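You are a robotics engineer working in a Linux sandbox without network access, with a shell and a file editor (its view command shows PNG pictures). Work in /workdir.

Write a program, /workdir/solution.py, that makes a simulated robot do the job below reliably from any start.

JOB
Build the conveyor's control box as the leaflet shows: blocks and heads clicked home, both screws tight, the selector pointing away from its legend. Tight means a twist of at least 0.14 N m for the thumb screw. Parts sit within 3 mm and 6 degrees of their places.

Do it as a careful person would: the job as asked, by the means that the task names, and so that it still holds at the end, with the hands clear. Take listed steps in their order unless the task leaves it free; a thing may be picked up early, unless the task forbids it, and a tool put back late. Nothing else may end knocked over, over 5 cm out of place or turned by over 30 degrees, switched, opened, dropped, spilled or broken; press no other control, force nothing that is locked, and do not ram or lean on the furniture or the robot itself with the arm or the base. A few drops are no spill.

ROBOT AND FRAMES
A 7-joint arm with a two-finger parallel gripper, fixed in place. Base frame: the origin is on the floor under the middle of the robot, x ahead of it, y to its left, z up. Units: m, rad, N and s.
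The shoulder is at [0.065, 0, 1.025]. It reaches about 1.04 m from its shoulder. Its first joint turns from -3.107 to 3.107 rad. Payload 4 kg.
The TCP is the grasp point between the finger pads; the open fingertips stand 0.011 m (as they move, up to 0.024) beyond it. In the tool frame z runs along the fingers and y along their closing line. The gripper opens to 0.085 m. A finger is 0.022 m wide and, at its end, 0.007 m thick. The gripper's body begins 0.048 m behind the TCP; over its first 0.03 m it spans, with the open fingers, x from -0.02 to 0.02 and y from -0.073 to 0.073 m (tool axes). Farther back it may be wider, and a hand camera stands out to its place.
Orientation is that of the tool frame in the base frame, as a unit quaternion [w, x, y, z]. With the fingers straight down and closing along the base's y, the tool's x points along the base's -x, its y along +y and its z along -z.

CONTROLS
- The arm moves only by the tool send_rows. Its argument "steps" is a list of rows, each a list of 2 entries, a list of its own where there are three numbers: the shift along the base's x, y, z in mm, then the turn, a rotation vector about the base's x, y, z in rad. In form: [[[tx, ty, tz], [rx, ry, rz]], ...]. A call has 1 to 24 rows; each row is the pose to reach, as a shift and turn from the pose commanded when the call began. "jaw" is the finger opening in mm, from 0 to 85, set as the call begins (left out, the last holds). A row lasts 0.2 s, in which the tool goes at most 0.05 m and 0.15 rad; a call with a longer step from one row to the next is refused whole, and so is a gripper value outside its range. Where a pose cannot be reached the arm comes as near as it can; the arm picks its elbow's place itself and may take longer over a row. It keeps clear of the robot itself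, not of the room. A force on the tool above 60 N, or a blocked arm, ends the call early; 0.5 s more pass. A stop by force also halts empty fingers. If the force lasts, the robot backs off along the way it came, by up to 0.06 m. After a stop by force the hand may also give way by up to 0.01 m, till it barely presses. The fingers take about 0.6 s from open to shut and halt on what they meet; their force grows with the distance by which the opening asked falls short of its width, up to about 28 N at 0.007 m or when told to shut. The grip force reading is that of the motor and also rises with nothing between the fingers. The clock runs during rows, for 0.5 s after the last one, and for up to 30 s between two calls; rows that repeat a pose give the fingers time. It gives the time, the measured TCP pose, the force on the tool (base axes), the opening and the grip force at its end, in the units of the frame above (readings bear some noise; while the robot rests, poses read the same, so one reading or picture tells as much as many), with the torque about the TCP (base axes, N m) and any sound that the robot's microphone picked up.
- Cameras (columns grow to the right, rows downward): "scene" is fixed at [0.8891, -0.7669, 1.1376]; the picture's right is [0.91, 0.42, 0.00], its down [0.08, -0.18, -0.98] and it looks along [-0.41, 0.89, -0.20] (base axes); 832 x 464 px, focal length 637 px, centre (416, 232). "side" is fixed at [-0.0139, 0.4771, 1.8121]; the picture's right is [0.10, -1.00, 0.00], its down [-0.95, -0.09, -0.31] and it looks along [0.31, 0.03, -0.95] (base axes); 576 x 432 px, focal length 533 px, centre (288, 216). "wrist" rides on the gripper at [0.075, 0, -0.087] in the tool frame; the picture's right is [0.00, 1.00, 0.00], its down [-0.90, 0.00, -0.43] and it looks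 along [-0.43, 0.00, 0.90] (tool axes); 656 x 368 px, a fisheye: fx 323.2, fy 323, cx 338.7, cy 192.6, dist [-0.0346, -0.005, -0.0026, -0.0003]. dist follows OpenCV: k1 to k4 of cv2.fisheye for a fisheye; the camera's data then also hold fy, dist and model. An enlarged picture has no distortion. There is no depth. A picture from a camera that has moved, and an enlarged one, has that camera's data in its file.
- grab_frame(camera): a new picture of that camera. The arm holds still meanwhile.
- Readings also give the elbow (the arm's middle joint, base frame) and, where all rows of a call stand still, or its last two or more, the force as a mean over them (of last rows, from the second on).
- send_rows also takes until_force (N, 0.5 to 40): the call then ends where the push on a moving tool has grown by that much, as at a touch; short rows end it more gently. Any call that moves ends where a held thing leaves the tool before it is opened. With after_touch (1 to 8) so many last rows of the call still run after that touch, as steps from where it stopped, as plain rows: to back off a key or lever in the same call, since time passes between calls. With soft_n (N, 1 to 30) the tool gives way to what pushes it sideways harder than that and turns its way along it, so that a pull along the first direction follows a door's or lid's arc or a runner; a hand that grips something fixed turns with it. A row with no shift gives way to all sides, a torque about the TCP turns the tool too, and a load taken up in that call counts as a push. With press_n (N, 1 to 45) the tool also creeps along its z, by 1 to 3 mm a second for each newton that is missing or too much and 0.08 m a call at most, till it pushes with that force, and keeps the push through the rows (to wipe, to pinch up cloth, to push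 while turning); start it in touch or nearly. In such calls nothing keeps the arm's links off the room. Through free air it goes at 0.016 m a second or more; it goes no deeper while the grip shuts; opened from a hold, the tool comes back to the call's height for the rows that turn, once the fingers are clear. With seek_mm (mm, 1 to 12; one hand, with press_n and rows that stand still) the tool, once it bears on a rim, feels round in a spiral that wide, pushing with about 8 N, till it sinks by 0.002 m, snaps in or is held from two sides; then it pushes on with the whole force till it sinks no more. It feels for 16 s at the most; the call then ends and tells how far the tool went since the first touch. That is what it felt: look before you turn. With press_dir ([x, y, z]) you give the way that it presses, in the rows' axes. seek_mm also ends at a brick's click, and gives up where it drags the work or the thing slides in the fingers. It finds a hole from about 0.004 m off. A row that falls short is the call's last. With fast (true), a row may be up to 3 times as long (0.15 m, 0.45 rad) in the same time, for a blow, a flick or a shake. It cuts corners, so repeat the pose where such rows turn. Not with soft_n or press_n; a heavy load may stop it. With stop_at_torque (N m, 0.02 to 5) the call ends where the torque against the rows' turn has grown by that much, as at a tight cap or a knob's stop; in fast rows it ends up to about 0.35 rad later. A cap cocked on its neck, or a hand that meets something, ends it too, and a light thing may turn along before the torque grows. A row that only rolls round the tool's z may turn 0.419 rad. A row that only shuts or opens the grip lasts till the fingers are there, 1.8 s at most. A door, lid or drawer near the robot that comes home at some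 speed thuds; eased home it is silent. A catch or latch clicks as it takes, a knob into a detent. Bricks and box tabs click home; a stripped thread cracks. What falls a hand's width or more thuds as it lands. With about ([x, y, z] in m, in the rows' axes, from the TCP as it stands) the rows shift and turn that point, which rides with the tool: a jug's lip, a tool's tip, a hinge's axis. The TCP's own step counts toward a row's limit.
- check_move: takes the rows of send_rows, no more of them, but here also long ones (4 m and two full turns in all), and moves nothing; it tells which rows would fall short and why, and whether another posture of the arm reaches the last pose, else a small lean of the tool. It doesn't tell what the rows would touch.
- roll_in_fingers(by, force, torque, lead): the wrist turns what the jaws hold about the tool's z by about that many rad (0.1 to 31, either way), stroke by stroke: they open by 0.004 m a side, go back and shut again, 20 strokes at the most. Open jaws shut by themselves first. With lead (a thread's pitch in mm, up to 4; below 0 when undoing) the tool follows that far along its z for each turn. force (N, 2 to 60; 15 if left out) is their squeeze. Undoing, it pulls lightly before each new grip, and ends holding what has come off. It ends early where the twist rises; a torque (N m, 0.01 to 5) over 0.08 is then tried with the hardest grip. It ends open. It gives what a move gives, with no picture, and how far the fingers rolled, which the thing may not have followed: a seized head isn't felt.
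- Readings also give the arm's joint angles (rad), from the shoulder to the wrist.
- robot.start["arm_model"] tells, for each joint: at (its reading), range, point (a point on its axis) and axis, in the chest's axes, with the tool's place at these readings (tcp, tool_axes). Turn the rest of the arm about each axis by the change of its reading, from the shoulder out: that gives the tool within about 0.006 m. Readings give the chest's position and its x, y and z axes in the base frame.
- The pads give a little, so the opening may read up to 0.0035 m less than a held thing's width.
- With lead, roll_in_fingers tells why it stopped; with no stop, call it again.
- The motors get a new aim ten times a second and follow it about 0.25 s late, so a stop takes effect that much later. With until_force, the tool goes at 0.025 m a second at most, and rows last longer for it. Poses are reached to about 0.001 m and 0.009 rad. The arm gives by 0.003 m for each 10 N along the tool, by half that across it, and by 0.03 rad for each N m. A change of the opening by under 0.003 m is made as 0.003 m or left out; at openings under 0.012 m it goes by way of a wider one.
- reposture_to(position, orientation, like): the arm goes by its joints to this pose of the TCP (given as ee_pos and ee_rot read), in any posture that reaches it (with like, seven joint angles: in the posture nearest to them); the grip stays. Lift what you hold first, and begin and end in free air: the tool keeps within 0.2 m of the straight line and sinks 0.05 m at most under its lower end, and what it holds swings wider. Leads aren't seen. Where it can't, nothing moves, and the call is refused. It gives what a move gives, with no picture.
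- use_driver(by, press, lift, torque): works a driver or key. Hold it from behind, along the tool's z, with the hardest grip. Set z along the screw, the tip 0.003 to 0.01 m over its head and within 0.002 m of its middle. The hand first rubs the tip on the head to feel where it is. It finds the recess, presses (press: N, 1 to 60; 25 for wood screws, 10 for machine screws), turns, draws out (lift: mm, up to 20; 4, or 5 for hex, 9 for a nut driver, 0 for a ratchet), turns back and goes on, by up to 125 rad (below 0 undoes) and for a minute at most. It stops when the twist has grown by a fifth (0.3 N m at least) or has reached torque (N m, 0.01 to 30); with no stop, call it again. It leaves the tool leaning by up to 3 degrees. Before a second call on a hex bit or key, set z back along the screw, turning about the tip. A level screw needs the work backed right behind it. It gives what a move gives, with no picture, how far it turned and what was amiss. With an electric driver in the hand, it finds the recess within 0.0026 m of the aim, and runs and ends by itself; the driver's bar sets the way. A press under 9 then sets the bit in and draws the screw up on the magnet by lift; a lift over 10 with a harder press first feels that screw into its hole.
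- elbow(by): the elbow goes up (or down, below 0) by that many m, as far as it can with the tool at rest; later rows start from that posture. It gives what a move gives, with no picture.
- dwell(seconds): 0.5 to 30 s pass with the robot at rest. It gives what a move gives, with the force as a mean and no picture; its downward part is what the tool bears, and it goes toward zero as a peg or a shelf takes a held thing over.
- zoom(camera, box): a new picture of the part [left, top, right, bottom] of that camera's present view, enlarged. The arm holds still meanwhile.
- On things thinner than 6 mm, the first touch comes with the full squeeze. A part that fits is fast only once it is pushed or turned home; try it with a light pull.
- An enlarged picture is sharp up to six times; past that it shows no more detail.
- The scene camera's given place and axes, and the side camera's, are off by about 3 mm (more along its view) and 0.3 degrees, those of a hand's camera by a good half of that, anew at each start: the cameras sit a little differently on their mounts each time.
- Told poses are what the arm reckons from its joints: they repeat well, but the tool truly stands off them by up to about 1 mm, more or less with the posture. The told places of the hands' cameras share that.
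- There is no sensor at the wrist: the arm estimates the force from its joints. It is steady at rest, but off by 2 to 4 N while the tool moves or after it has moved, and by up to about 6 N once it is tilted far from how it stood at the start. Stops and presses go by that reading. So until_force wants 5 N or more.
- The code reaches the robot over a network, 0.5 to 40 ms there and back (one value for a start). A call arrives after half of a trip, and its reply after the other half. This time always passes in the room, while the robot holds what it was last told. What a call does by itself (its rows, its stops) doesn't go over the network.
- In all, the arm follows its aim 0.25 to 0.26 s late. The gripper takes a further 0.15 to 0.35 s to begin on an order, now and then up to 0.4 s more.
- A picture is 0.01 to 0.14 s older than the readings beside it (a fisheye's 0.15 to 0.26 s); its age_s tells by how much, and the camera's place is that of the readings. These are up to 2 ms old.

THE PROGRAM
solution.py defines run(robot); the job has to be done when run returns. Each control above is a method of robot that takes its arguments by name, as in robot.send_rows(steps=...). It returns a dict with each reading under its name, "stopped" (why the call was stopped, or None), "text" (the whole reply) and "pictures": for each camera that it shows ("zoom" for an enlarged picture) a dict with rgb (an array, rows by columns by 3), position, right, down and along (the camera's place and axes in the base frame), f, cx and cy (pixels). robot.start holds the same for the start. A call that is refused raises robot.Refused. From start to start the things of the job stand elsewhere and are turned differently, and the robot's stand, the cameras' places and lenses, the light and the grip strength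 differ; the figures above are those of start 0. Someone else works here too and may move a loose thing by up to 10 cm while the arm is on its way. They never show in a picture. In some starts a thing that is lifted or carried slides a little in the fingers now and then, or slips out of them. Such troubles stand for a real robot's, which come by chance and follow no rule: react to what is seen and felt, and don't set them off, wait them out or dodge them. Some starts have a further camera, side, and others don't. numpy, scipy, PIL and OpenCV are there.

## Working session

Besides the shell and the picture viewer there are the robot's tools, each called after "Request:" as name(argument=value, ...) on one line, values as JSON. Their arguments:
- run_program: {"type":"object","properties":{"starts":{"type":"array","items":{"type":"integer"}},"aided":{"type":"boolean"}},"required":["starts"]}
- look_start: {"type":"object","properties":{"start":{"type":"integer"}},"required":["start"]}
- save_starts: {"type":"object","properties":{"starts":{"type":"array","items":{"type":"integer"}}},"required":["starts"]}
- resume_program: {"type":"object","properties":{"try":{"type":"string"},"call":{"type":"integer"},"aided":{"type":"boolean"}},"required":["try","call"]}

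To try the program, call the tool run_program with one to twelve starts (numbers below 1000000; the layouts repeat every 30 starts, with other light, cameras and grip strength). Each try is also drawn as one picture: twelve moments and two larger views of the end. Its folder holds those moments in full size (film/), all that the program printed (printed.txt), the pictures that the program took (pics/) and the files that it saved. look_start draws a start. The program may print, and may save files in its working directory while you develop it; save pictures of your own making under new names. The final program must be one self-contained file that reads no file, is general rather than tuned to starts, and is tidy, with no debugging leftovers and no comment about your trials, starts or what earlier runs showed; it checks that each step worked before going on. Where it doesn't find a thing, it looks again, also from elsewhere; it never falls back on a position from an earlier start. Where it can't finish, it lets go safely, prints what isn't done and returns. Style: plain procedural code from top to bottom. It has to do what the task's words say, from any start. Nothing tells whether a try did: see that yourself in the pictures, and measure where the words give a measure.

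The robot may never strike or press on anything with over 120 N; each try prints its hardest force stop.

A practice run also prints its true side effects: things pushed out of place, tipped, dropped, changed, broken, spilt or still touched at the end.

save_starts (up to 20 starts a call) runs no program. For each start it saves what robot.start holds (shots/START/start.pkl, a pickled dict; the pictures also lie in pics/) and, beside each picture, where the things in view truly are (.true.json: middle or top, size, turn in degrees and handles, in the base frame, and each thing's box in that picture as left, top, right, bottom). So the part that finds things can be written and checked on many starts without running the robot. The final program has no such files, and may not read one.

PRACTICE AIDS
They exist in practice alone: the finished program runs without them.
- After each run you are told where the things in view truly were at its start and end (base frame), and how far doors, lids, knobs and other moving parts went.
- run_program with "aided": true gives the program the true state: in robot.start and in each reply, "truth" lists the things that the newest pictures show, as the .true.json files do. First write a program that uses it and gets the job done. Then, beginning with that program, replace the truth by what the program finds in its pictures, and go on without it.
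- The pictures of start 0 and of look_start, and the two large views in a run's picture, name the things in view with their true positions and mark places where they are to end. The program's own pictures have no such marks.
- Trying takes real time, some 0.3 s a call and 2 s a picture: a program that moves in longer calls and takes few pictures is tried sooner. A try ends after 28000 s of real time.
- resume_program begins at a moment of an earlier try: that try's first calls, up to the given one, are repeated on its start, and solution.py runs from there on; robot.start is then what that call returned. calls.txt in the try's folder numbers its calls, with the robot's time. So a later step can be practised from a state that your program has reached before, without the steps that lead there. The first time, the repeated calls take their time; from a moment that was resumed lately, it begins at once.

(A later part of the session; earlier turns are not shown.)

```bash
cd /workdir; cat src/35_find* src/40_arm* src/45_move*
```

```text
# ---------------------------------------------------------------- finding things by their colours

# How much a pixel's label (column) speaks for a solid of some colour (row) in front of it.
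EVIDENCE = np.array([
    # grey dark green  red  blue yellow wood metal  mat known blind
    [1.0, 0.4, -0.3, -0.6, -0.4, -0.6, -0.3, 0, -0.8, -0.1, 0],
    [0.6, 1.2, -0.3, -0.6, -0.3, -0.6, -0.3, 0, -0.6, -0.1, 0],
    [0.1, 0.1, 1.3, -0.6, -0.6, -0.3, -0.6, 0, -1.0, -0.1, 0],
    [0.1, 0.1, -0.6, 1.3, -0.6, -0.6, 0.0, 0, -1.0, -0.1, 0],
    [0.1, 0.1, -0.6, -0.6, 1.3, -0.6, -0.6, 0, -1.0, -0.1, 0],
    [0.0, 0.0, 0.0, -0.6, -0.6, 1.3, 0.0, 0, -1.0, -0.1, 0],
    [-0.2, 0.3, -0.3, 0.0, -0.6, 0.2, 1.0, 0, -1.0, -0.1, 0],
    [0.3, 0.3, 0.0, 0.0, 0.0, 0.0, 0.0, 0, 0.0, -0.1, 0]], np.float32)
DICE = np.random.default_rng(0)


def colour_labels(rgb):
    """Each pixel's colour class, judged against the mat's colour so that the light cancels."""
    mat = teal(rgb)
    if mat.mean() > 0.1 or 'mat colour' not in state:
        state['mat colour'] = np.median(rgb[mat], 0)
    level = np.log((cv2.GaussianBlur(np.float32(rgb), (0, 0), 0.7) + 8) / (state['mat colour'] + 8))
    red, blue = level[..., 0] - level[..., 1], level[..., 2] - level[..., 1]
    hue = np.degrees(np.arctan2(blue, red - 0.33))
    vivid = np.hypot(red - 0.33, blue) > 0.17
    return np.select(
        [blue > 0.17, vivid & (np.abs(hue) < 17), vivid & (hue < 0) & (hue > -70),
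         (blue < -0.2) & (hue > -105), (blue < -0.14) & (hue <= -105),
         level.mean(2) < -1.0, red > 0.17],
        [BLUE, RED, WOOD, YELLOW, GREEN, DARK, GREY], MAT).astype(np.uint8)


def silhouette(chart, solids, T, swell):
    mask = np.zeros(chart['labels'].shape, np.uint8)
    for solid in solids:
        corners = solid['middle'] + (solid['corners'] - solid['middle']) * (1 + swell / solid['half'])
        pixels = np.clip(project(chart, carry(T, corners)), -9000, 9000)
        cv2.fillConvexPoly(mask, cv2.convexHull(np.int32(pixels * 4)), 1, shift=2)
    return mask > 0


def chart_of(view):
    """A view as colour labels on a plain pinhole picture, with the hand and the room blanked."""
    fisheye = view['dist'] is not None
    size, focal = ((800, 440), view['focal']) if fisheye else ((328, 328), view['focal'] / 2)
    chart = dict(camera=view['camera'], focal=focal, centre=np.array(size) / 2 - 0.5, dist=None)
    grid = np.stack(np.meshgrid(np.arange(size[0]), np.arange(size[1])), -1)
    local = np.dstack([(grid - chart['centre']) / focal, np.ones(size[::-1])])
    if fisheye:
        pixels = project(view, carry(view['camera'], local))
        labels = sample(colour_labels(view['rgb']), pixels, cv2.INTER_NEAREST, BLIND)
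    else:
        chart['centre'] = (view['centre'] - 0.5) / 2
        labels = colour_labels(cv2.resize(view['rgb'], size, interpolation=cv2.INTER_AREA))
    chart['labels'] = labels
    table, half = state['table']
    mat = box(MAT, around(half[0] / MM - 5), around(half[1] / MM - 5), (-1, 0))
    labels[~silhouette(chart, [mat], table, 0) & ~np.isin(labels, (GREEN, RED, YELLOW))] = BLIND
    labels[silhouette(chart, hand_solids(view['gap']), view['tool'], 2 * MM)] = BLIND
    labels[[0, -1]], labels[:, [0, -1]] = BLIND, BLIND
    return chart


def explain(charts, kind, T):
    """Marks the pixels that a thing accounts for as known."""
    solids = SHAPES[kind]['solids']
    if kind == 'leaflet':
        explain(charts, 'leaflet foot', T @ pose(SHAPES[kind]['rests'][0].T))
    for chart in charts:
        labels = chart['labels']
        for colour in {solid['colour'] for solid in solids}:
            own = [colour, DARK] + ([] if colour == WOOD else [GREY])
            mask = silhouette(chart, [s for s in solids if s['colour'] == colour], T,
                              2 * MM + 0.025 * SHAPES[kind]['radius'])
            labels[mask & (np.isin(labels, own) | ('leaflet' in kind) & (labels < MAT))] = KNOWN


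def scores(kind, turns, places, charts):
    """For many poses of a shape, the area in the charts that speaks for each, in square mm."""
    points, areas, colours = SHAPES[kind]['skin']
    middles = places + turns @ SHAPES[kind]['middle']
    normals = np.float32(unit(areas).T)
    upward, total = np.float32(turns[:, 2]) @ normals, 0
    for chart in charts:
        eye, axes, labels = chart['camera'][:3, 3], chart['camera'][:3, :3], chart['labels']
        sight = np.float32(unit(eye - middles))
        facing_eye = np.maximum(np.einsum('nij,ni->nj', np.float32(turns), sight) @ normals, 0)
        mirrors_room = (colours == METAL) & (2 * facing_eye * upward > sight[:, 2:])
        local = np.float32(axes.T @ turns) @ np.float32(points.T)
        local += np.float32((places - eye) @ axes)[..., None]
        depth = np.maximum(local[:, 2], np.float32(0.01))
        u, v = (np.int32(np.clip(local[:, i] / depth * np.float32(chart['focal'][i])
                                 + np.float32(chart['centre'][i] + 0.5), 0, labels.shape[1 - i] - 1))
                for i in (0, 1))
        evidence = EVIDENCE.take(np.where(mirrors_room, np.uint8(GREY), colours) * (BLIND + 1)
                                 + labels.take(v * labels.shape[1] + u))
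        nearness = (eye[2] - state['z']) / (eye[2] - middles[:, 2])
        total = total + (facing_eye * evidence) @ np.float32(length(areas)) * (nearness / MM) ** 2
    return total / len(charts)


def lowered(kind, turns, middles, lifts):
    """Origins of a shape at these turns, over these places, with its lowest point at these heights."""
    model = SHAPES[kind]
    places = middles - turns @ model['middle']
    places[:, 2] = state['z'] + lifts - (turns[:, 2] @ model['corners'].T).min(1)
    return places


def evolve(kind, turns, middles, lifts, charts, loose):
    """Breeds the best pose from first guesses; only loose ones may tilt and leave the table."""
    radius = SHAPES[kind]['radius']
    for scale in np.r_[np.geomspace(1, 0.07, 14 if loose else 8), 0]:
        places = lowered(kind, turns, middles, lifts)
        values = scores(kind, turns, places, charts) * (1 - lifts / 1.5)
        best = np.argsort(-values)[:20]
        if scale == 0:
            return pose(turns[best[0]], places[best[0]]), values[best[0]]
        pick = np.tile(best, 12 if loose else 6)
        noise = DICE.normal(size=(len(pick), 6)) * scale * DICE.uniform(0.3, 1, (len(pick), 1))
        noise[:20] = 0
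        spin = noise[:, 3:] * (0.35 * loose, 0.35 * loose, 0.35)
        spin[-20:, 2] += DICE.integers(1, 4, 20) * np.pi / 2
        turns = Rotation.from_rotvec(spin).as_matrix() @ turns[pick]
        middles = middles[pick] + noise[:, :3] * 0.2 * radius
        lifts = np.maximum(lifts[pick] + noise[:, 2] * 0.2 * radius * loose, 0)


def search(kind, chart, pixel, charts, loose):
    """Poses that explain the blob at a pixel as a thing of this kind, each with its score: one
    for each way it can rest on the table and, if loose, as many that lean or lie on something."""
    model, results, count = SHAPES[kind], [], 400
    eye, sight = chart['camera'][:3, 3], ray(chart, pixel)
    for free in (False, True)[:1 + loose]:
        for rest in model['rests']:
            tilts = DICE.normal(size=(count, 3)) * (0.25 * free, 0.25 * free, 0)
            spins = np.outer(DICE.uniform(0, 2 * np.pi, count), Z)
            turns = (Rotation.from_rotvec(tilts) * Rotation.from_rotvec(spins)).as_matrix() @ rest
            lifts = DICE.uniform(size=count) ** 3 * 0.08 * free
            heights = lowered(kind, turns, np.zeros((count, 3)), lifts) + turns @ model['middle']
            middles = eye + np.outer((heights[:, 2] - eye[2]) / sight[2], sight)
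            middles += DICE.normal(size=(count, 3)) * 0.3 * model['radius']
            T, value = evolve(kind, turns, middles, lifts, charts, free)
            value *= (0.92 if free else 1) * (1 if T[2, 2] > 0.7 else 0.88)
            results.append(dict(kind=kind, T=T, score=value))
    return results


def blobs(chart):
    """The unexplained patches of a chart: area in square mm, colour, middle pixel and mask."""
    labels = np.where(chart['labels'] == DARK, GREY, chart['labels'])
    for colour in (GREY, GREEN, RED, BLUE, YELLOW, WOOD):
        mask = cv2.morphologyEx(np.uint8(labels == colour), cv2.MORPH_OPEN, np.ones((3, 3), np.uint8))
        _, index, boxes, middles = cv2.connectedComponentsWithStats(mask)
        for i in np.flatnonzero(boxes[1:, 4] > 20) + 1:
            spot, eye = at_height(chart, middles[i], state['z']), chart['camera'][:3, 3]
            slant = ray(chart, middles[i]) @ chart['camera'][:3, 2]
            area = boxes[i, 4] * (length(spot - eye) / chart['focal'][0] / MM) ** 2 * slant ** 3
            if area > 70:
                yield area, colour, middles[i], (index, i)


def charts_showing(charts, point, most):
    def worth(chart):
        u, v = np.int32(np.clip(project(chart, point + CUBE * 0.012), 0,
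                                np.array(chart['labels'].shape[::-1]) - 1)).T
        return (chart['labels'][v, u] != BLIND).mean() / length(chart['camera'][:3, 3] - point)
    return sorted((chart for chart in charts if worth(chart) > 0), key=worth)[::-1][:most]


def is_large(kind):
    return SHAPES[kind]['radius'] > 0.06


def middle_of(thing):
    return carry(thing['T'], SHAPES[thing['kind']]['middle'])


def recognise(views, known, kinds):
    """Finds things of the given kinds among what the known things leave unexplained."""
    charts, found, rivals = [chart_of(view) for view in views], [], []
    for thing in known:
        explain(charts, thing['kind'], thing['T'])
    for _ in range(80):
        patches = [(blob, chart) for chart in charts for blob in blobs(chart)]
        if not patches:
            break
        (area, colour, pixel, (index, i)), chart = max(patches, key=lambda patch: patch[0][0])
        spot, large = at_height(chart, pixel, state['z'] + 0.015), area > 3500
        taken = {thing['kind']: thing['T'] for thing in known + found if is_large(thing['kind'])}
        loose = not large and any(distance(SHAPES[kind]['solids'], carry(inverse(T), [spot])) < 0.04
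                                  for kind, T in taken.items())
        near = charts_showing(charts, spot, 6 if large else 4) or [chart]
        results = [result for kind in kinds
                   if colour in SHAPES[kind]['colours'] and is_large(kind) == large
                   for result in search(kind, chart, pixel, near, loose)]
        results.sort(key=lambda result: result['score'])
        best = [result for result in results if result['kind'] not in taken][-1:]
        if best and best[0]['score'] > max(120, 0.15 * area):
            found += best
            rivals.append({result['kind']: result for result in results})
            explain(charts, best[0]['kind'], best[0]['T'])
        if (chart['labels'][index == i] < MAT).mean() > 0.7:
            chart['labels'][index == i] = KNOWN
    state['charts'] = charts  #dev
    # There is one of each large thing: two of them change names if both together fit better so.
    for i, j in combinations([i for i, thing in enumerate(found) if is_large(thing['kind'])], 2):
        one, two = rivals[i].get(found[j]['kind']), rivals[j].get(found[i]['kind'])
        if one and two and one['score'] + two['score'] > found[i]['score'] + found[j]['score']:
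            found[i], found[j] = one, two
    return found

# ---------------------------------------------------------------- the arm

STILL = [[0, 0, 0], [0, 0, 0]]


class Mishap(Exception):
    """A step went otherwise than planned and has to be begun again."""


def call(control, **arguments):
    """Uses one of the robot's controls and keeps its readings."""
    try:
        reply = getattr(state['robot'], control)(**arguments)
    except state['robot'].Refused as refusal:
        raise Mishap(f'{control} was refused: {refusal}')
    trace(control, arguments, reply)  #dev
    if 'ee_pos' in reply:
        state.update(reading=reply, aim=None)
    state['snaps'] += any(line.startswith('heard') and 'snap' in line
                          for line in reply['text'].splitlines())
    return reply


def tool():
    w, x, y, z = state['reading']['ee_rot']
    return pose(Rotation.from_quat([x, y, z, w]).as_matrix(), state['reading']['ee_pos'])


def gap():
    return state['reading']['finger_gap']


def joints():
    return state['reading']['joint angles']


def wrist_of(T):
    return T[:3, 3] - HAND_LENGTH * T[:3, 2]


def lean_of(T):
    return swing(-Z, T[:3, 2])


def roll_of(T):
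    """The last joint's angle, roughly; it is zero with the camera facing away from the robot."""
    level = turn(-lean_of(T)) @ T[:3, 0]
    return wrap(np.arctan2(level[1], level[0]) - bearing(wrist_of(T)))


def tool_pose(position, lean, roll):
    wrist = position + HAND_LENGTH * turn(lean) @ Z
    return pose(turn(lean) @ turn(Z * (bearing(wrist) + roll + np.pi)) @ DOWN, position)


def posture(T):
    """Joint angles for a tool pose with the elbow above the line from shoulder to wrist."""
    arm, heading = wrist_of(T) - SHOULDER, bearing(wrist_of(T))
    span = np.clip(length(arm), 0.2, UPPER_ARM + FOREARM - 1e-4)
    bend = np.arccos((span ** 2 - UPPER_ARM ** 2 - FOREARM ** 2) / (2 * UPPER_ARM * FOREARM))
    lift = angle_between(Z, arm) - np.arcsin(FOREARM * np.sin(bend) / span)
    local = (turn(Z * heading) @ turn(Y * (lift + bend))).T @ T[:3, :3]
    spin, nod = np.arctan2(local[1, 2], local[0, 2]), angle_between(Z, local[:, 2])
    last = (turn(Z * spin) @ turn(Y * nod)).T @ local[:, 0]
    return np.array([heading, lift, 0, bend, -spin, nod, np.arctan2(last[1], -last[0])])


def overhang(T):
    """How far the hand stands out over the table's far edge and left end, where the walls are."""
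    table, half = state['table']
    beyond = carry(inverse(table) @ T, HAND_CORNERS)[:, :2].max(0) - half - 0.005
    return table[:3, :2] @ np.maximum(beyond, 0)


def reachable(T, span=0.722):
    """Whether the arm reaches a pose with the elbow up, the wrist bent down, no joint at an end
    and the hand off the walls."""
    if not 0.27 < length(wrist_of(T) - SHOULDER) < span or span_of(wrist_of(T)) < 0.14:
        return False
    roll, (spin, nod, last) = roll_of(T), posture(T)[4:]
    return (nod < 1.97 and np.sin(nod) * np.cos(spin) > 0.15
            and max(abs(roll), abs(roll + wrap(last - roll))) < 2.95 and not overhang(T).any())


def drawn_in(T, span=0.722):
    """The pose moved level as far as it takes to come within reach and off the walls."""
    wrist = wrist_of(T)
    most = np.sqrt(max(span ** 2 - (wrist[2] - SHOULDER[2]) ** 2, 0.01))
    T = shifted(T, -outward(wrist) * max(0, span_of(wrist) - most))
    return shifted(T, -overhang(T))


def follow(path, rest=0, **options):
    """Sends poses as rows, with some rows at rest at the end; returns the last reply. The rows
    count from between the last aim and the measured pose, which takes out half of its error."""
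    path = list(path) + [path[-1]] * rest
    origin = tool() if state['aim'] is None else straight(state['aim'], tool())(0.5)
    for first in range(0, len(path), 24):
        rows = [[((T[:3, 3] - origin[:3, 3]) / MM).tolist(),
                 turn_of(T[:3, :3] @ origin[:3, :3].T).tolist()] for T in path[first:first + 24]]
        reply = call('send_rows', steps=rows, **options)
        if reply['stopped']:
            return reply
        origin = path[first:first + 24][-1]
    if (apart(origin, tool()) < (2 * MM, 0.02)).all():
        state['aim'] = origin
    return reply


def paced(curve, step=0.04, angle=0.13):
    """Poses along curve(0..1), one for each row, with a gentle start and end."""
    fine = np.linspace(0, 1, 25)
    poses = [curve(s) for s in fine]
    cost = [max(length(b[:3, 3] - a[:3, 3]) / step,
                length(turn_of(b[:3, :3] @ a[:3, :3].T)) / angle, 1e-6)
            for a, b in zip(poses, poses[1:])]
    run = np.r_[0, np.cumsum(cost)]
    rows = np.ones(int(np.ceil(run[-1] + (run[-1] > 0.5))))
    rows[[0, -1]] = 0.5
    return [curve(s) for s in np.interp(np.cumsum(rows) / rows.sum() * run[-1], run, fine)]


def straight(a, b):
    rotation = turn_of(b[:3, :3] @ a[:3, :3].T)
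    return lambda s: pose(turn(rotation * s) @ a[:3, :3], a[:3, 3] + s * (b[:3, 3] - a[:3, 3]))


def sweep(a, b):
    """A line between two poses that skirts the robot and keeps the last joint inside its range."""
    rolls = np.array([roll_of(a), roll_of(b)])
    if abs(rolls[0]) > 2.6 and rolls[0] * joints()[6] < 0:
        rolls[0] -= 2 * np.pi * np.sign(rolls[0])
    leans = [turn(-Z * bearing(T[:3, 3])) @ lean_of(T) for T in (a, b)]
    least = min(span_of(a[:3, 3]), span_of(b[:3, 3]), 0.4)

    def curve(s):
        point, lean, roll = (one + s * (two - one) for one, two in ((a[:3, 3], b[:3, 3]), leans, rolls))
        return tool_pose(point + outward(point) * max(0, least - span_of(point)),
                         turn(Z * bearing(point)) @ lean, roll)
    return curve


def apart(a, b):
    """The distance and the angle between two poses."""
    return np.array([length(a[:3, 3] - b[:3, 3]), length(turn_of(a[:3, :3] @ b[:3, :3].T))])


def move(path, rest=1, **options):
    """Follows poses through free air."""
    reply = follow(path, rest, **options)
    if reply['stopped']:
        raise Mishap(reply['stopped'])


def settle(T, tolerance=0.45 * MM):
    """Goes the short way to a pose, and again till the readings agree with it."""
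    for _ in range(4):
        if (apart(tool(), T) < (tolerance, 0.008)).all():
            break
        move(paced(straight(tool(), T), 0.02, 0.08))


def rise(height):
    """Goes straight up, as far as the arm reaches, till the TCP is that high over the table."""
    top = drawn_in(shifted(tool(), Z * max(0, state['z'] + height - tool()[2, 3])))
    follow(paced(straight(tool(), top), 0.025), 1)


def reposture(T):
    x, y, z, w = Rotation.from_matrix(T[:3, :3]).as_quat().tolist()
    call('reposture_to', position=T[:3, 3].tolist(), orientation=[w, x, y, z],
         like=posture(T).tolist())


def aimed(eye, target, side):
    """The tool pose that has the camera at eye, the target clear of the fingers and y near side."""
    sight = unit(target - eye)
    y = unit(side - (side @ sight) * sight)
    R = np.stack([np.cross(y, sight), y, sight], 1) @ turn(Y * 0.27)
    return pose(R, eye - R @ state['mount'][:3, 3])


def hand_view(picture):
    view = view_of(picture)
    view.update(camera=view['told'] @ state['mount_error'], tool=tool(), gap=gap())
    return view


def glance():
    return hand_view(call('grab_frame', camera='wrist')['pictures']['wrist'])


def close_up(points):
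    """An enlarged picture of the part of the hand camera's view that holds the points."""
    lens = dict(state['lens'], camera=tool() @ state['mount'] @ state['mount_error'])
    pixels, size = project(lens, points), np.array(lens['rgb'].shape[1::-1])
    half = np.clip(np.ptp(pixels, axis=0).max() / 2, 60, size.min() / 2 - 1)
    middle = np.clip((pixels.min(0) + pixels.max(0)) / 2, half, size - half)
    corners = np.r_[middle - half, middle + half].astype(int).tolist()
    return hand_view(call('zoom', camera='wrist', box=corners)['pictures']['zoom'])



# ---------------------------------------------------------------- moving among the things

SPARE = 8 * MM  # The hand's body and camera keep this much more distance than its fingers.


def things_but(*skip):
    return [thing for thing in state['things'] if not any(thing is other for other in skip)]


def cloud_of(things):
    """Points on the surfaces of some things, but for those that are likely mere reflections."""
    return np.vstack([np.zeros((0, 3))] + [carry(thing['T'], SHAPES[thing['kind']]['cloud'])
                                           for thing in things if not thing.get('doubtful')])


def screens_of(things, point):
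    """The solids and poses of the things that may stand in front of a point."""
    return [(SHAPES[thing['kind']]['solids'], thing['T']) for thing in things
            if length(middle_of(thing) - point) < SHAPES[thing['kind']]['radius'] + 0.14]


def bottom_of(kind, T):
    return carry(T, SHAPES[kind]['corners'])[:, 2].min()


def hand_bottom(T, opening):
    """The height of the hand's lowest point."""
    corners = np.vstack([solid['corners'] for solid in hand_solids(round(opening, 3))])
    return min(carry(T, corners)[:, 2].min(), carry(T, REST_CORNERS)[:, 2].min() - SPARE)


def hand_room(T, opening, cloud):
    """The distance from the hand to the nearest of some points, up to 0.03."""
    local = carry(inverse(T), cloud)
    local = local[(length(local[:, :2]) < 0.14) & (local[:, 2] < 0.055)]
    near = local[(np.abs(local[:, 0]) < 0.05) & (local[:, 2] > -0.13)]
    return min(distance(hand_solids(round(opening, 3)), near).min(initial=0.03),
               distance(HAND_REST, local[local[:, 2] < -0.04]).min(initial=1) - SPARE)


def thing_room(kind, T, cloud):
    """The distance from a thing to the nearest of some points, up to 0.03."""
    model, local = SHAPES[kind], carry(inverse(T), cloud)
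    near = local[length(local - model['middle']) < model['radius'] + 0.03]
    return distance(model['solids'], near).min(initial=0.03)


def passes(T, opening, cloud, floor):
    """Whether the hand, and what it holds, is well clear of the things and above a height."""
    held = state['held']
    if held and (bottom_of(held['kind'], T @ held['H']) < floor
                 or thing_room(held['kind'], T @ held['H'], cloud) < 0.01):
        return False
    return hand_bottom(T, opening) > floor and hand_room(T, opening, cloud) > 0.01


def go(legs, opening):
    """Follows curves at their paces, then brings the elbow back up if it has sagged."""
    path = [T for curve, step in legs for T in paced(curve, step) + [curve(1)]]
    move(path, 0, **({} if opening is None else {'jaw': opening / MM}))
    if abs(joints()[2]) > 0.6:
        note('elbow', np.array(joints()), state['reading']['elbow'])  #dev
        call('elbow', by=0.3)


def travel(goal, opening=None):
    """Goes up as far as the things on the way demand, across and down to a pose."""
    start, cloud, width = tool(), cloud_of(state['things']), max(gap(), opening or 0)
    curve, height = sweep(start, goal), state['z']
    floor = state['z'] + (0.07 if (apart(start, goal) > (0.03, 0.4)).any() else 0)

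    def lifted(s):
        T = curve(s)
        return drawn_in(shifted(T, Z * max(0, height - T[2, 3])), 0.726)

    def piece(first, last):
        return lambda s: lifted(first + s * (last - first))
    for s in np.linspace(0, 1, 2 * len(paced(curve)) + 1):
        while height < state['z'] + 0.4 and not passes(lifted(s), width, cloud, floor):
            height += 0.005
    cuts = np.linspace(0, 1, 2 + int(length(lean_of(goal) - lean_of(start)) / 0.65))
    stages = [[(piece(first, last), 0.04)] for first, last in zip(cuts, cuts[1:])]
    stages[0].insert(0, (straight(start, lifted(0)), 0.025))
    stages[-1].append((straight(lifted(1), goal), 0.025))
    for legs in stages:
        go(legs, opening)
    if (apart(tool(), goal) > (0.004, 0.04)).any() or joints()[5] < 0 or abs(joints()[4]) > 2:
        note('travel fell short', apart(tool(), goal), joints())  #dev
        rise(max(height - state['z'], 0.22))
        reposture(drawn_in(shifted(goal, Z * max(0, tool()[2, 3] - goal[2, 3]))))
        move(paced(straight(tool(), goal), 0.025))
    if (apart(tool(), goal) > (0.004, 0.04)).any():
        raise Mishap('the arm fell short of its goal')
```

```bash
cd /workdir; cat src/50_look* src/60_plan*
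```

```text
# ---------------------------------------------------------------- looking

SURE, FAIR = 0.6, 0.33  # Shares of a shape's edges that a fit has to find.
UPRIGHT = np.array([0.03, 0.03, 0.002, 0.001, 0.001, 1])


def survey_poses(vary):
    """Two rows of poses that look down on the whole table, shifted at random by up to so much."""
    table, half = state['table']
    poses = []
    for depth, count, side in ((0.03, 5, 1), (0.33, 6, -1)):
        for y in np.linspace(-side, side, count) * (half[1] - 0.13):
            eye = carry(table, DICE.uniform(-vary, vary, 3) + (depth - half[0], y, 0.4))
            eyes = [eye + outward(eye) * shift for shift in sorted(np.arange(-0.4, 0.4, 0.01), key=abs)]
            poses += islice(filter(reachable, (aimed(e, e - Z, table[:3, 0]) for e in eyes)), 1)
    return min(poses, poses[::-1], key=lambda order: apart(order[0], tool())[0])


def flipped(T):
    return T @ pose(turn(Z * np.pi))


def outlined(thing, views):
    """A large thing's pose, fitted to its edges in the survey's pictures."""
    kind, middle = thing['kind'], middle_of(thing)
    give, reach = UPRIGHT * (1, 1, 1 + 4 * (kind == 'leaflet'), 1, 1, 1), 0.06 * SHAPES[kind]['radius']
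    guesses = [turned_about(thing['T'], turn(Z * yaw), middle) for yaw in (-0.08, 0, 0.08)]
    return best_fit([fit(kind, T, views, give, size) for T in guesses for size in (reach, reach / 3)])[0]


def survey(*known):
    """Looks over the whole table and lists anew all that lies on it, but for the known things."""
    views, first = [], not state['things']
    poses = survey_poses(0 if first else 0.05)
    if first:
        rise(poses[0][2, 3] - state['z'])
        reposture(poses[0])
    for T in poses:
        travel(T, 0.085)
        views.append(glance())
    if first:
        state['table'] = find_table(views)
    keep('survey', views)  #dev
    kinds = [kind for kind in SHAPES
             if state['left'].get(kind, 1) and all(thing['kind'] != kind for thing in known)]
    things = recognise(views, list(known), kinds)
    for thing in things:
        better = sum(other['kind'] == thing['kind'] and other['score'] > thing['score']
                     for other in things)
        thing['doubtful'] = thing['score'] < 300 and better >= state['left'].get(thing['kind'], 1)
        if is_large(thing['kind']):
            thing['T'] = outlined(thing, views)
    note('survey', [(t['kind'], desc(t['T']), int(t['score'])) for t in things])  #dev
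    base = state['base']
    for thing in things:
        if thing['kind'] == 'base':
            turned = base and thing['T'][:3, 0] @ base['T'][:3, 0] < 0
            base.update(thing, T=flipped(thing['T']) if turned else thing['T'])
    if not base:
        raise Mishap('the base is not to be seen')
    state['things'] = [base] + [thing for thing in things if thing['kind'] != 'base']


def viewpoints(thing, reach, rolls):
    """Tool poses that look at a thing from that far: cost, direction to the camera and pose."""
    model, target = SHAPES[thing['kind']], middle_of(thing)
    cloud, screens = cloud_of(state['things']), screens_of(things_but(thing), target)
    marks = carry(thing['T'], model['points'][::len(model['points']) // 30])
    for tilt in (0.3, 0.55, 0.8):
        for heading in bearing(target) + np.arange(8) * np.pi / 4:
            way = turn(Z * heading) @ turn(Y * tilt) @ Z
            eye = target + reach * way
            lost = sum(hidden(solids, T, eye, marks, -MM).mean() for solids, T in screens)
            for roll in rolls:
                T = aimed(eye, target, turn(Z * (bearing(target) + roll)) @ -Y)
                if (reachable(T, 0.715) and abs(roll_of(T)) < 2.5
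                        and passes(T, 0.085, cloud, state['z'] + 0.03)):
                    yield (tilt + 4 * lost + 0.7 * length(lean_of(T))
                           + 0.15 * abs(roll_of(T) - roll_of(tool()))), way, T


def stereo(thing, reach=None, rolls=(-1.4, 0, 1.4), field=0.036):
    """Two enlarged pictures of a thing, and of a field around it, from different sides."""
    model = SHAPES[thing['kind']]
    reach = reach or (0.27 if is_large(thing['kind']) else 0.2)
    options = [(cost + state['vary'] * DICE.uniform(), way, T) for cost, way, T in viewpoints(thing, reach, rolls)]
    options = sorted(options, key=lambda option: option[0])[:40]
    pairs = [(a[0] + b[0] + 6 * max(0, 0.58 - angle_between(a[1], b[1]))
              + 0.2 * abs(roll_of(a[2]) - roll_of(b[2])), a[2], b[2])
             for i, a in enumerate(options) for b in options[:i]]
    views = []
    for T in sorted(min(pairs, key=lambda pair: pair[0])[1:] if pairs else [],
                    key=lambda T: length((T - tool())[:3, 3])):
        travel(T, 0.085)
        views.append(close_up(np.vstack([carry(thing['T'], model['corners']),
                                         middle_of(thing) + CUBE * (field, field, 0)])))
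    return views


def is_level(T):
    return angle_between(T[:3, 2], Z) < 0.01


def levelled(kind, T):
    middle = carry(T, SHAPES[kind]['middle'])
    return turned_about(T, turn(swing(T[:3, 2], Z)), middle)


def brightness(views, points):
    return np.mean([sample(view['rgb'], project(view, points[None])).mean() for view in views])


def colour_score(kind, T, charts):
    return scores(kind, T[None, :3, :3], T[None, :3, 3], charts)[0]


def facing(kind, T, charts):
    """A pose or the same turned end for end, whichever suits the colours in the pictures."""
    note('facing', kind, [int(colour_score(kind, one, charts)) for one in (T, flipped(T))])  #dev
    return max(T, flipped(T), key=lambda one: colour_score(kind, one, charts))


def overturned(block):
    return block @ pose(turn(Y * np.pi), Z * 27.9 * MM)


def refined(guess, views, charts, screens):
    """A guess fitted to the pictures' edges; a thing that is nearly upright is taken as that."""
    kind = guess['kind']
    T, share = fit(kind, guess['T'], views, FREE * (1, 1, 1, 0.1, 0.1, 1), 3 * MM, screens)
    if kind == 'terminal block':
        note('   ends', [int(colour_score(kind, one, charts)) for one in (T, overturned(T))])  #dev
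        if colour_score(kind, overturned(T), charts) > colour_score(kind, T, charts) + 15:
            T, share = fit(kind, overturned(T), views, FREE / 30, MM, screens)
    tilt = angle_between(T[:3, 2], Z)
    if tilt < 0.15:
        starts = [(T, MM)] + [(guess['T'], 3 * MM)] * int(is_level(guess['T']) and tilt > 0.015)
        level, level_share = best_fit([fit(kind, levelled(kind, start), views, UPRIGHT, reach, screens)
                                       for start, reach in starts])
        if level_share > share - 0.03 * (tilt < (0.015 if is_large(kind) else 0.09)):
            T, share = level, level_share
    if kind == 'selector head':
        line = np.outer(np.linspace(5, 13, 9), Y * MM) + Z * 41.7 * MM
        if brightness(views, carry(flipped(T), line)) > brightness(views, carry(T, line)):
            T, share = fit(kind, flipped(T), views, FREE / 30, MM, screens)
    return dict(guess, T=T, share=share, doubtful=False)


def variants(thing):
    """Poses that a thing's rough pose may be mistaken for."""
    kind, T, middle = thing['kind'], thing['T'], middle_of(thing)
    if is_large(kind):
        return ([T @ pose(p=X * shift * MM) for shift in (0, -5, 5, -11, 11)]
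                + [T @ pose(turn(Z * yaw)) for yaw in (-0.06, 0.06)])
    if kind in ('green block', 'red block', 'lamp block') and T[2, 2] < 0.7:
        return [T, overturned(T)]
    axis, angles = T[:3, 2], [0]
    if kind.endswith('plate'):
        angles = np.arange(4) * np.pi / 2
    elif kind == 'selector head':
        angles = np.arange(6) * np.pi / 6
    elif kind == 'screw' and abs(T[2, 2]) < 0.3:
        axis, angles, middle = Z, np.arange(16) * np.pi / 8, carry(T, Z * 0.02)
    return [turned_about(T, turn(axis * angle), middle) for angle in angles]


def guesses_at(spot, charts):
    """Rough poses of all the small parts that could make the patch nearest to a spot."""
    def remoteness(patch):
        (area, _, pixel, _), chart = patch
        return length(project(chart, spot) - pixel) / chart['focal'][0] - np.sqrt(area) / 200
    patches = [(blob, chart) for chart in charts for blob in blobs(chart)]
    if not patches:
        return []
    (_, colour, pixel, _), chart = min(patches, key=remoteness)
    guesses = [guess for kind in SHAPES
               if colour in SHAPES[kind]['colours'] and not is_large(kind) and state['left'][kind]
               for guess in search(kind, chart, pixel, charts, True)]
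    guesses.sort(key=lambda guess: -guess['score'])
    return guesses[:8] + [guess for guess in guesses[8:] if guess['kind'] == 'screw']


def identify(thing, views):
    """What the pictures show at a thing's place: the thing itself, refined, or a better guess."""
    kind, spot, others = thing['kind'], middle_of(thing), things_but(thing)
    screens = screens_of([other for other in others if is_large(other['kind'])], spot)
    charts, rest = ([chart_of(view) for view in views] for _ in range(2))

    def best_variant(guess):
        return max((refined(dict(guess, T=T), views, charts, screens) for T in variants(guess)),
                   key=lambda result: result['share'])
    results = [best_variant(thing)]
    note('identify', kind, desc(results[0]['T']), round(results[0]['share'], 2))  #dev
    for other in others:
        if not (kind == 'cover' and other['kind'] == 'base'):
            explain(rest, other['kind'], other['T'])
    if kind == 'cover':
        results[0]['T'] = facing(kind, results[0]['T'], rest)
    if is_large(kind) or (results[0]['share'] > SURE
                          and colour_score(kind, results[0]['T'], charts) > 100):
        return results[0]
    results += [best_variant(guess) for guess in guesses_at(spot, rest)]
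    for result in results:
        result['score'] = colour_score(result['kind'], result['T'], charts)
        result['share'] *= result['score'] > 100
    most = max(1, max(result['score'] for result in results))
    results.sort(key=lambda result: -result['share'] * (most + result['score']))
    note('   searched', [(r['kind'], desc(r['T']), round(float(r['share']), 2), int(r['score'])) for r in results[:4]])  #dev
    return results[0]


def inspect(thing):
    """Looks closely at a thing and brings its entry up to date; returns the pictures."""
    for _ in range(3):
        views, before = stereo(thing), middle_of(thing)
        keep('inspect', (views, thing, things_but(thing)))  #dev
        result = identify(thing, views) if views else dict(share=0)
        if result['share'] < FAIR:
            break
        thing.update(result)
        if length(middle_of(thing) - before) < 0.02:
            return views
    if thing is not state['base']:
        state['things'] = things_but(thing)
    raise Mishap(f"the {thing['kind']} is not where it was")


def locate_base():
    """Looks at the base where it was, and for it if it is no longer there."""
    try:
        inspect(state['base'])
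    except Mishap:
        survey()
        inspect(state['base'])


def contrast_chart(view):
    """A chart that shows only what is much lighter or darker than the box around it."""
    chart, base = chart_of(view), state['base']
    labels = chart['labels']
    light = cv2.resize(cv2.cvtColor(view['rgb'], cv2.COLOR_RGB2GRAY), labels.shape[::-1],
                       interpolation=cv2.INTER_AREA)
    odd = np.abs(np.log((light + 8.0) / (cv2.medianBlur(light, 99) + 8.0))) > 0.22
    plain = ~odd & (labels < GREEN) & silhouette(chart, SHAPES['base']['solids'], base['T'], MM)
    labels[plain] = MAT
    return chart


def look_on_box(kind, seat):
    """Lists a grey part that has fallen on the box, where its colour does not give it away."""
    base, best = state['base'], dict(share=0.45)
    screens = [(SHAPES['base']['solids'], base['T'])]
    for x in (-0.09, 0, 0.09):
        views = stereo(dict(kind=kind, T=base['T'] @ pose(p=(x, 0, seat[2]))), 0.23, field=0.06)
        keep('box', (views, kind, seat, base, things_but(base)))  #dev
        charts = [contrast_chart(view) for view in views]
        patches = sorted(((blob, chart) for chart in charts for blob in blobs(chart) if blob[1] == GREY),
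                         key=lambda patch: -patch[0][0])
        guesses = [dict(kind=kind, T=base['T'] @ pose(p=seat))]
        for (_, _, pixel, _), chart in patches[:4]:
            guesses += sorted(search(kind, chart, pixel, charts, True), key=lambda guess: guess['score'])[-2:]
        results = [refined(dict(guess, T=T), views, charts, screens) for guess in guesses for T in variants(guess)]
        best = max(results + [best], key=lambda result: result['share'])
        note('on the box', x, 'T' in best and desc(best['T']), round(best['share'], 2))  #dev
    if 'T' in best:
        state['things'].append(dict(best, score=np.inf))


def calibrate():
    """Measures the table's height and the camera's seat on the hand, by looking at the base."""
    base = state['base']
    views = [view for roll, reach in ((-2.1, 0.3), (-0.7, 0.19), (0.7, 0.3), (2.1, 0.19))
             for view in stereo(base, reach, [roll])]
    keep('calibrate', (views, base))  #dev
    fits = [fit('base', T, views, UPRIGHT * (1, 1, 5, 1, 1, 1), 5 * MM) for T in variants(base)[:3]]
    T = facing('base', levelled('base', best_fit(fits)[0]), [chart_of(view) for view in views])
    for shifts, reach in (((-4, 0, 4), 3 * MM), ((0,), MM)):
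        T, error = fit_mount(T, views, shifts, reach)
    T, share = fit('base', T, views, UPRIGHT, 0.5 * MM)
    note('calibrated', desc(T), round(share, 2), error[:3, 3] * 1000, turn_of(error[:3, :3]) * 1000)  #dev
    if share < 0.5:
        raise Mishap('the base is not where it was')
    for thing in things_but(base):
        thing['T'] = shifted(thing['T'], Z * (T[2, 3] - state['z']))
    base['T'] = T
    state.update(mount_error=error, z=T[2, 3], calibrated=True)


# ---------------------------------------------------------------- choosing grasps and places

APPROACH = 0.045
LEANS = np.unique(np.outer((-1, 1), np.radians([0, 4, 9, 14, 20, 27, 34, 41, 47, 53, 59, 65])))
# How wide the fingers may open for a grasp: the cost, the spare width, the room that they need.
OPENINGS = (0, 0.014, 3 * MM), (1.2, 0.007, 0.3 * MM)
PAD = np.stack(np.meshgrid(np.arange(-10, 11, 2), [0], -0.4 - np.arange(30)), -1).reshape(-1, 3) * MM


def pad_area(kind, H, width):
    """How many square mm of the less covered finger pad lie on a held thing."""
    pads = [carry(inverse(H), PAD + (0, side * (width / 2 - MM), tip_depth(width))) for side in (-1, 1)]
    return min(2 * (distance(SHAPES[kind]['solids'], pad) < 0).sum() for pad in pads)


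def lean_cost(T):
    lean = length(lean_of(T))
    return 0.7 * lean + 2 * lean ** 2


def roll_cost(T):
    return 0.02 * abs(roll_of(T)) ** 3


def is_propped(kind, T):
    """Whether a plate lies so that the fingertips can pass its lower face."""
    return kind.endswith('plate') and carry(T, SHAPES[kind]['corners'])[:, 2].max() > state['z'] + 7 * MM


def tool_frames(T, line):
    """Turns of the tool that close along a line of a thing, from upright to leaning far."""
    for y in np.outer((-1, 1), T[:3, :3] @ line):
        if abs(y[2]) < 0.65:
            down = -T[:3, 2] if T[2, 2] > 0.6 else unit(y * y[2] - Z)
            for lean in LEANS:
                z = turn(y * lean) @ down
                yield np.stack([np.cross(y, z), y, z], 1)


def grasp_options(kind, T):
    """The grasps on a thing that the arm can reach and that clear the table, cheapest first."""
    options, bottom, grips = [], bottom_of(kind, T), SHAPES[kind]['grips']
    floor = bottom if abs(bottom - state['z']) < 2 * MM else state['z']
    sinks = np.array([0, 2, 4.5] if is_propped(kind, T) else [0]) * MM
    for rank, (at, line, width) in enumerate(grips):
        tips = np.c_[CUBE[:4, 1:] * (0.011, width / 2 + 0.007), np.full(4, tip_depth(width))]
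        for R, sink in product(tool_frames(T, line), sinks):
            G = pose(R, carry(T, at)) @ pose(p=Z * (5 * MM - tip_depth(width)))
            lowest = carry(inverse(T) @ G, tips)[:, 2].min()
            G = shifted(G, T[:3, 2] * (max(0, 0.5 * MM - lowest) - sink))
            G = shifted(G, Z * max(0, floor + 0.5 * MM - hand_bottom(G, width)))
            if not (reachable(G) and reachable(G @ pose(p=-Z * APPROACH))):
                continue
            for lift in np.array([0, 1, 3, 6]) * MM:
                H = inverse(shifted(G, Z * lift)) @ T
                area = pad_area(kind, H, width)
                if area > 5:
                    cost = lean_cost(G) + roll_cost(G) + 20 / area + 50 * lift
                    cost += 0.6 * rank * (len(grips) == 2)
                    cost += 400 * carry(inverse(H), tips)[:, 2].mean() * (len(sinks) > 1)
                    options += [dict(cost=cost + extra, H=H, width=width, opening=width + spare,
                                     at=at, line=T[:3, :3].T @ R[:, 1], margin=margin)
                                for extra, spare, margin in OPENINGS]
    return sorted(options, key=lambda option: option['cost'])


def can_take(option, T, cloud):
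    if 'clear' not in option:
        G = T @ inverse(option['H'])
        option['clear'] = all(hand_room(G @ pose(p=-Z * back), option['opening'], cloud) > option['margin']
                              for back in np.linspace(0, APPROACH, 4))
    return option['clear']


def can_put(option, goal, cloud, hover):
    """Whether the hand can lower a thing to a pose, let go and draw back."""
    G = shifted(goal @ inverse(option['H']), Z * 0.8 * MM)
    poses = [G, shifted(G, Z * hover / 2), shifted(G, Z * hover), G @ pose(p=-Z * APPROACH)]
    return (all(map(reachable, poses)) and hand_bottom(G, option['width']) > state['z']
            and all(hand_room(T, option['width'] + 0.008, cloud) > 0.7 * MM for T in poses))


def seat_for(kind, option, seat, cloud):
    """The cost and the pose in the base's frame with which a grasp seats a part, or None."""
    count, best, choices = SHAPES[kind]['turns'] or 12, None, []
    for k in range(count):
        local = pose(turn(Z * 2 * np.pi * k / count), seat)
        G = state['base']['T'] @ local @ inverse(option['H'])
        choices.append((lean_cost(G) + roll_cost(G), local, G))
    for cost, local, G in sorted(choices, key=lambda choice: choice[0]):
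        if best and cost > best[0] - 0.05:
            break
        cost += max(0, 1 - hand_room(G, option['width'] + 0.008, cloud) / 0.005)
        if (not best or cost < best[0]) and can_put(option, state['base']['T'] @ local, cloud,
                                                    entry_of(kind) + HOVER):
            best = cost, local
    return best


def free_spots(kind, T, cloud):
    """Places on the table within easy reach, those that are free and near a pose first."""
    table, half = state['table']
    inset = half - 0.03 - min(SHAPES[kind]['radius'], 0.04)
    spots = carry(table, [(x, y, 0) for x in ticks(inset[0], 0.04) for y in ticks(inset[1], 0.04)])
    free = cKDTree(cloud[:, :2]).query(spots[:, :2])[0]
    cost = (length((spots - T[:3, 3])[:, :2]) + 12 * np.maximum(0, 0.085 - free)
            + 8 * np.maximum(0, np.abs(span_of(spots) - 0.51) - 0.09))
    return spots[np.argsort(cost)[:30 if is_large(kind) else 10]]


def laid(kind, R, spot):
    return pose(R, lowered(kind, R[None], spot[None], np.zeros(1))[0])


def next_rests(kind, T, G):
    """Turns in which a thing may be set down: extra cost, the turn at release and at rest."""
    tilt, R = swing(T[:3, 2], Z), T[:3, :3]
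    if kind != 'screw':
        upright = turn(tilt) @ R
        yield 0, upright, upright
        if length(tilt) > 1:
            yield 0.8, turn(tilt - 0.17 * unit(tilt)) @ R, upright
    if length(tilt) > 2.6:
        for side in (-1, 1):
            on_its_side = turn(G[:3, 1] * side * np.pi / 2) @ R
            yield 3, on_its_side, on_its_side
    yield 12, R, R


def near(cloud, T):
    return cloud[length(cloud - T[:3, 3]) < 0.45]


def direct_ways(kind, T, seat, cloud, options):
    """Grasps that take a part and put it on its seat, each with the part's pose there."""
    at_part = np.vstack([near(cloud, T), carry(T, SHAPES[kind]['cloud'])])
    at_base = near(cloud, state['base']['T'])
    for option in options:
        if (angle_between(option['H'][:3, 2], -Z) < (1.15 if kind == 'screw' else 0.27)
                and can_take(option, T, at_part)):
            found = seat_for(kind, option, seat, at_base)
            if found:
                yield dict(option, cost=option['cost'] + found[0], seat=found[1])


def ways_by_table(kind, T, cloud, options, drop):
    """Grasps that take a part and set it down, letting it drop by at most so much, each with its
    pose at release and at rest. A lying part is turned so that its top points away from the robot."""
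    at_part = np.vstack([near(cloud, T), carry(T, SHAPES[kind]['cloud'])])
    choices, spots = [], free_spots(kind, T, cloud)
    for option in options:
        for extra, R, rest in next_rests(kind, T, T @ inverse(option['H'])):
            G = laid(kind, R, spots[0]) @ inverse(option['H'])
            fall = max(0, state['z'] - hand_bottom(G, option['width']))
            if fall < drop:
                choices.append((option['cost'] + extra + lean_cost(G) + 200 * fall, option, R, rest, fall))
    for _, option, R, rest, fall in sorted(choices, key=lambda choice: choice[0]):
        if not can_take(option, T, at_part):
            continue
        goals = []
        for (rank, spot), yaw in product(enumerate(spots), np.arange(-5, 7) * np.pi / 6):
            goal = shifted(laid(kind, turn(Z * yaw) @ R, spot), Z * fall)
            after, G = laid(kind, turn(Z * yaw) @ rest, spot), goal @ inverse(option['H'])
            if reachable(G, 0.7):
                cost = rank / len(spots) + roll_cost(G) + 0.05 * abs(yaw)
                cost += (G[:3, 2] @ outward(spot)) ** 2 + 4 * (after[:3, 2] @ outward(spot) - 0.2) ** 2
                goals.append((cost, goal, after))
        for _, goal, after in sorted(goals, key=lambda goal: goal[0]):
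            if thing_room(kind, goal, cloud) > 0.015 and can_put(option, goal, cloud, 0.02):
                yield dict(option, place=goal, after=after)


def plan(kind, T, seat, cloud, depth=2):
    """A grasp on a part, with either its pose on the seat or a place that leads on to that."""
    options = grasp_options(kind, T)
    propped = is_propped(kind, T)
    ways = list(islice(direct_ways(kind, T, seat, cloud, options), 0 if propped else 1 if depth < 2 else 8))
    if ways or depth == 0:
        return min(ways, key=lambda way: way['cost'], default=None)
    for way in islice(ways_by_table(kind, T, cloud, options, (6 if propped else 2) * MM), 3 * depth):
        if plan(kind, way['after'], seat, cloud, depth - 1):
            return way
        ways.append(way)
    return ways[0] if ways and depth == 2 else None


def awkward_grasp(thing):
    """For a part that no proper grasp takes: one that comes askew, so that the part turns as the
    fingers shut, and if need be one that may brush other small parts aside."""
    kind, T, options = thing['kind'], thing['T'], []
    for tilt, yaw in product((0, -0.3, 0.3, -0.55, 0.55), (0, -0.3, 0.3, -0.6, 0.6)):
        for across in (X, Y)[:1 + bool(tilt)]:
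            aligned = turned_about(T, turn(Z * yaw) @ turn(T[:3, :3] @ across * tilt), middle_of(thing))
            skew = abs(yaw) + abs(tilt)
            options += [dict(option, cost=option['cost'] + 3 * skew, H=option['H'] @ inverse(aligned) @ T,
                             opening=min(0.085, option['opening'] + 0.025 * skew), slack=0.035 * skew)
                        for option in grasp_options(kind, aligned)]
    options.sort(key=lambda option: option['cost'])
    for things in (state['things'], [thing] + [other for other in state['things'] if is_large(other['kind'])]):
        cloud = near(cloud_of(things), T)
        for option in options:
            if can_take(dict(option), T, cloud):
                return option
    raise Mishap(f'the {kind} cannot be grasped')
```

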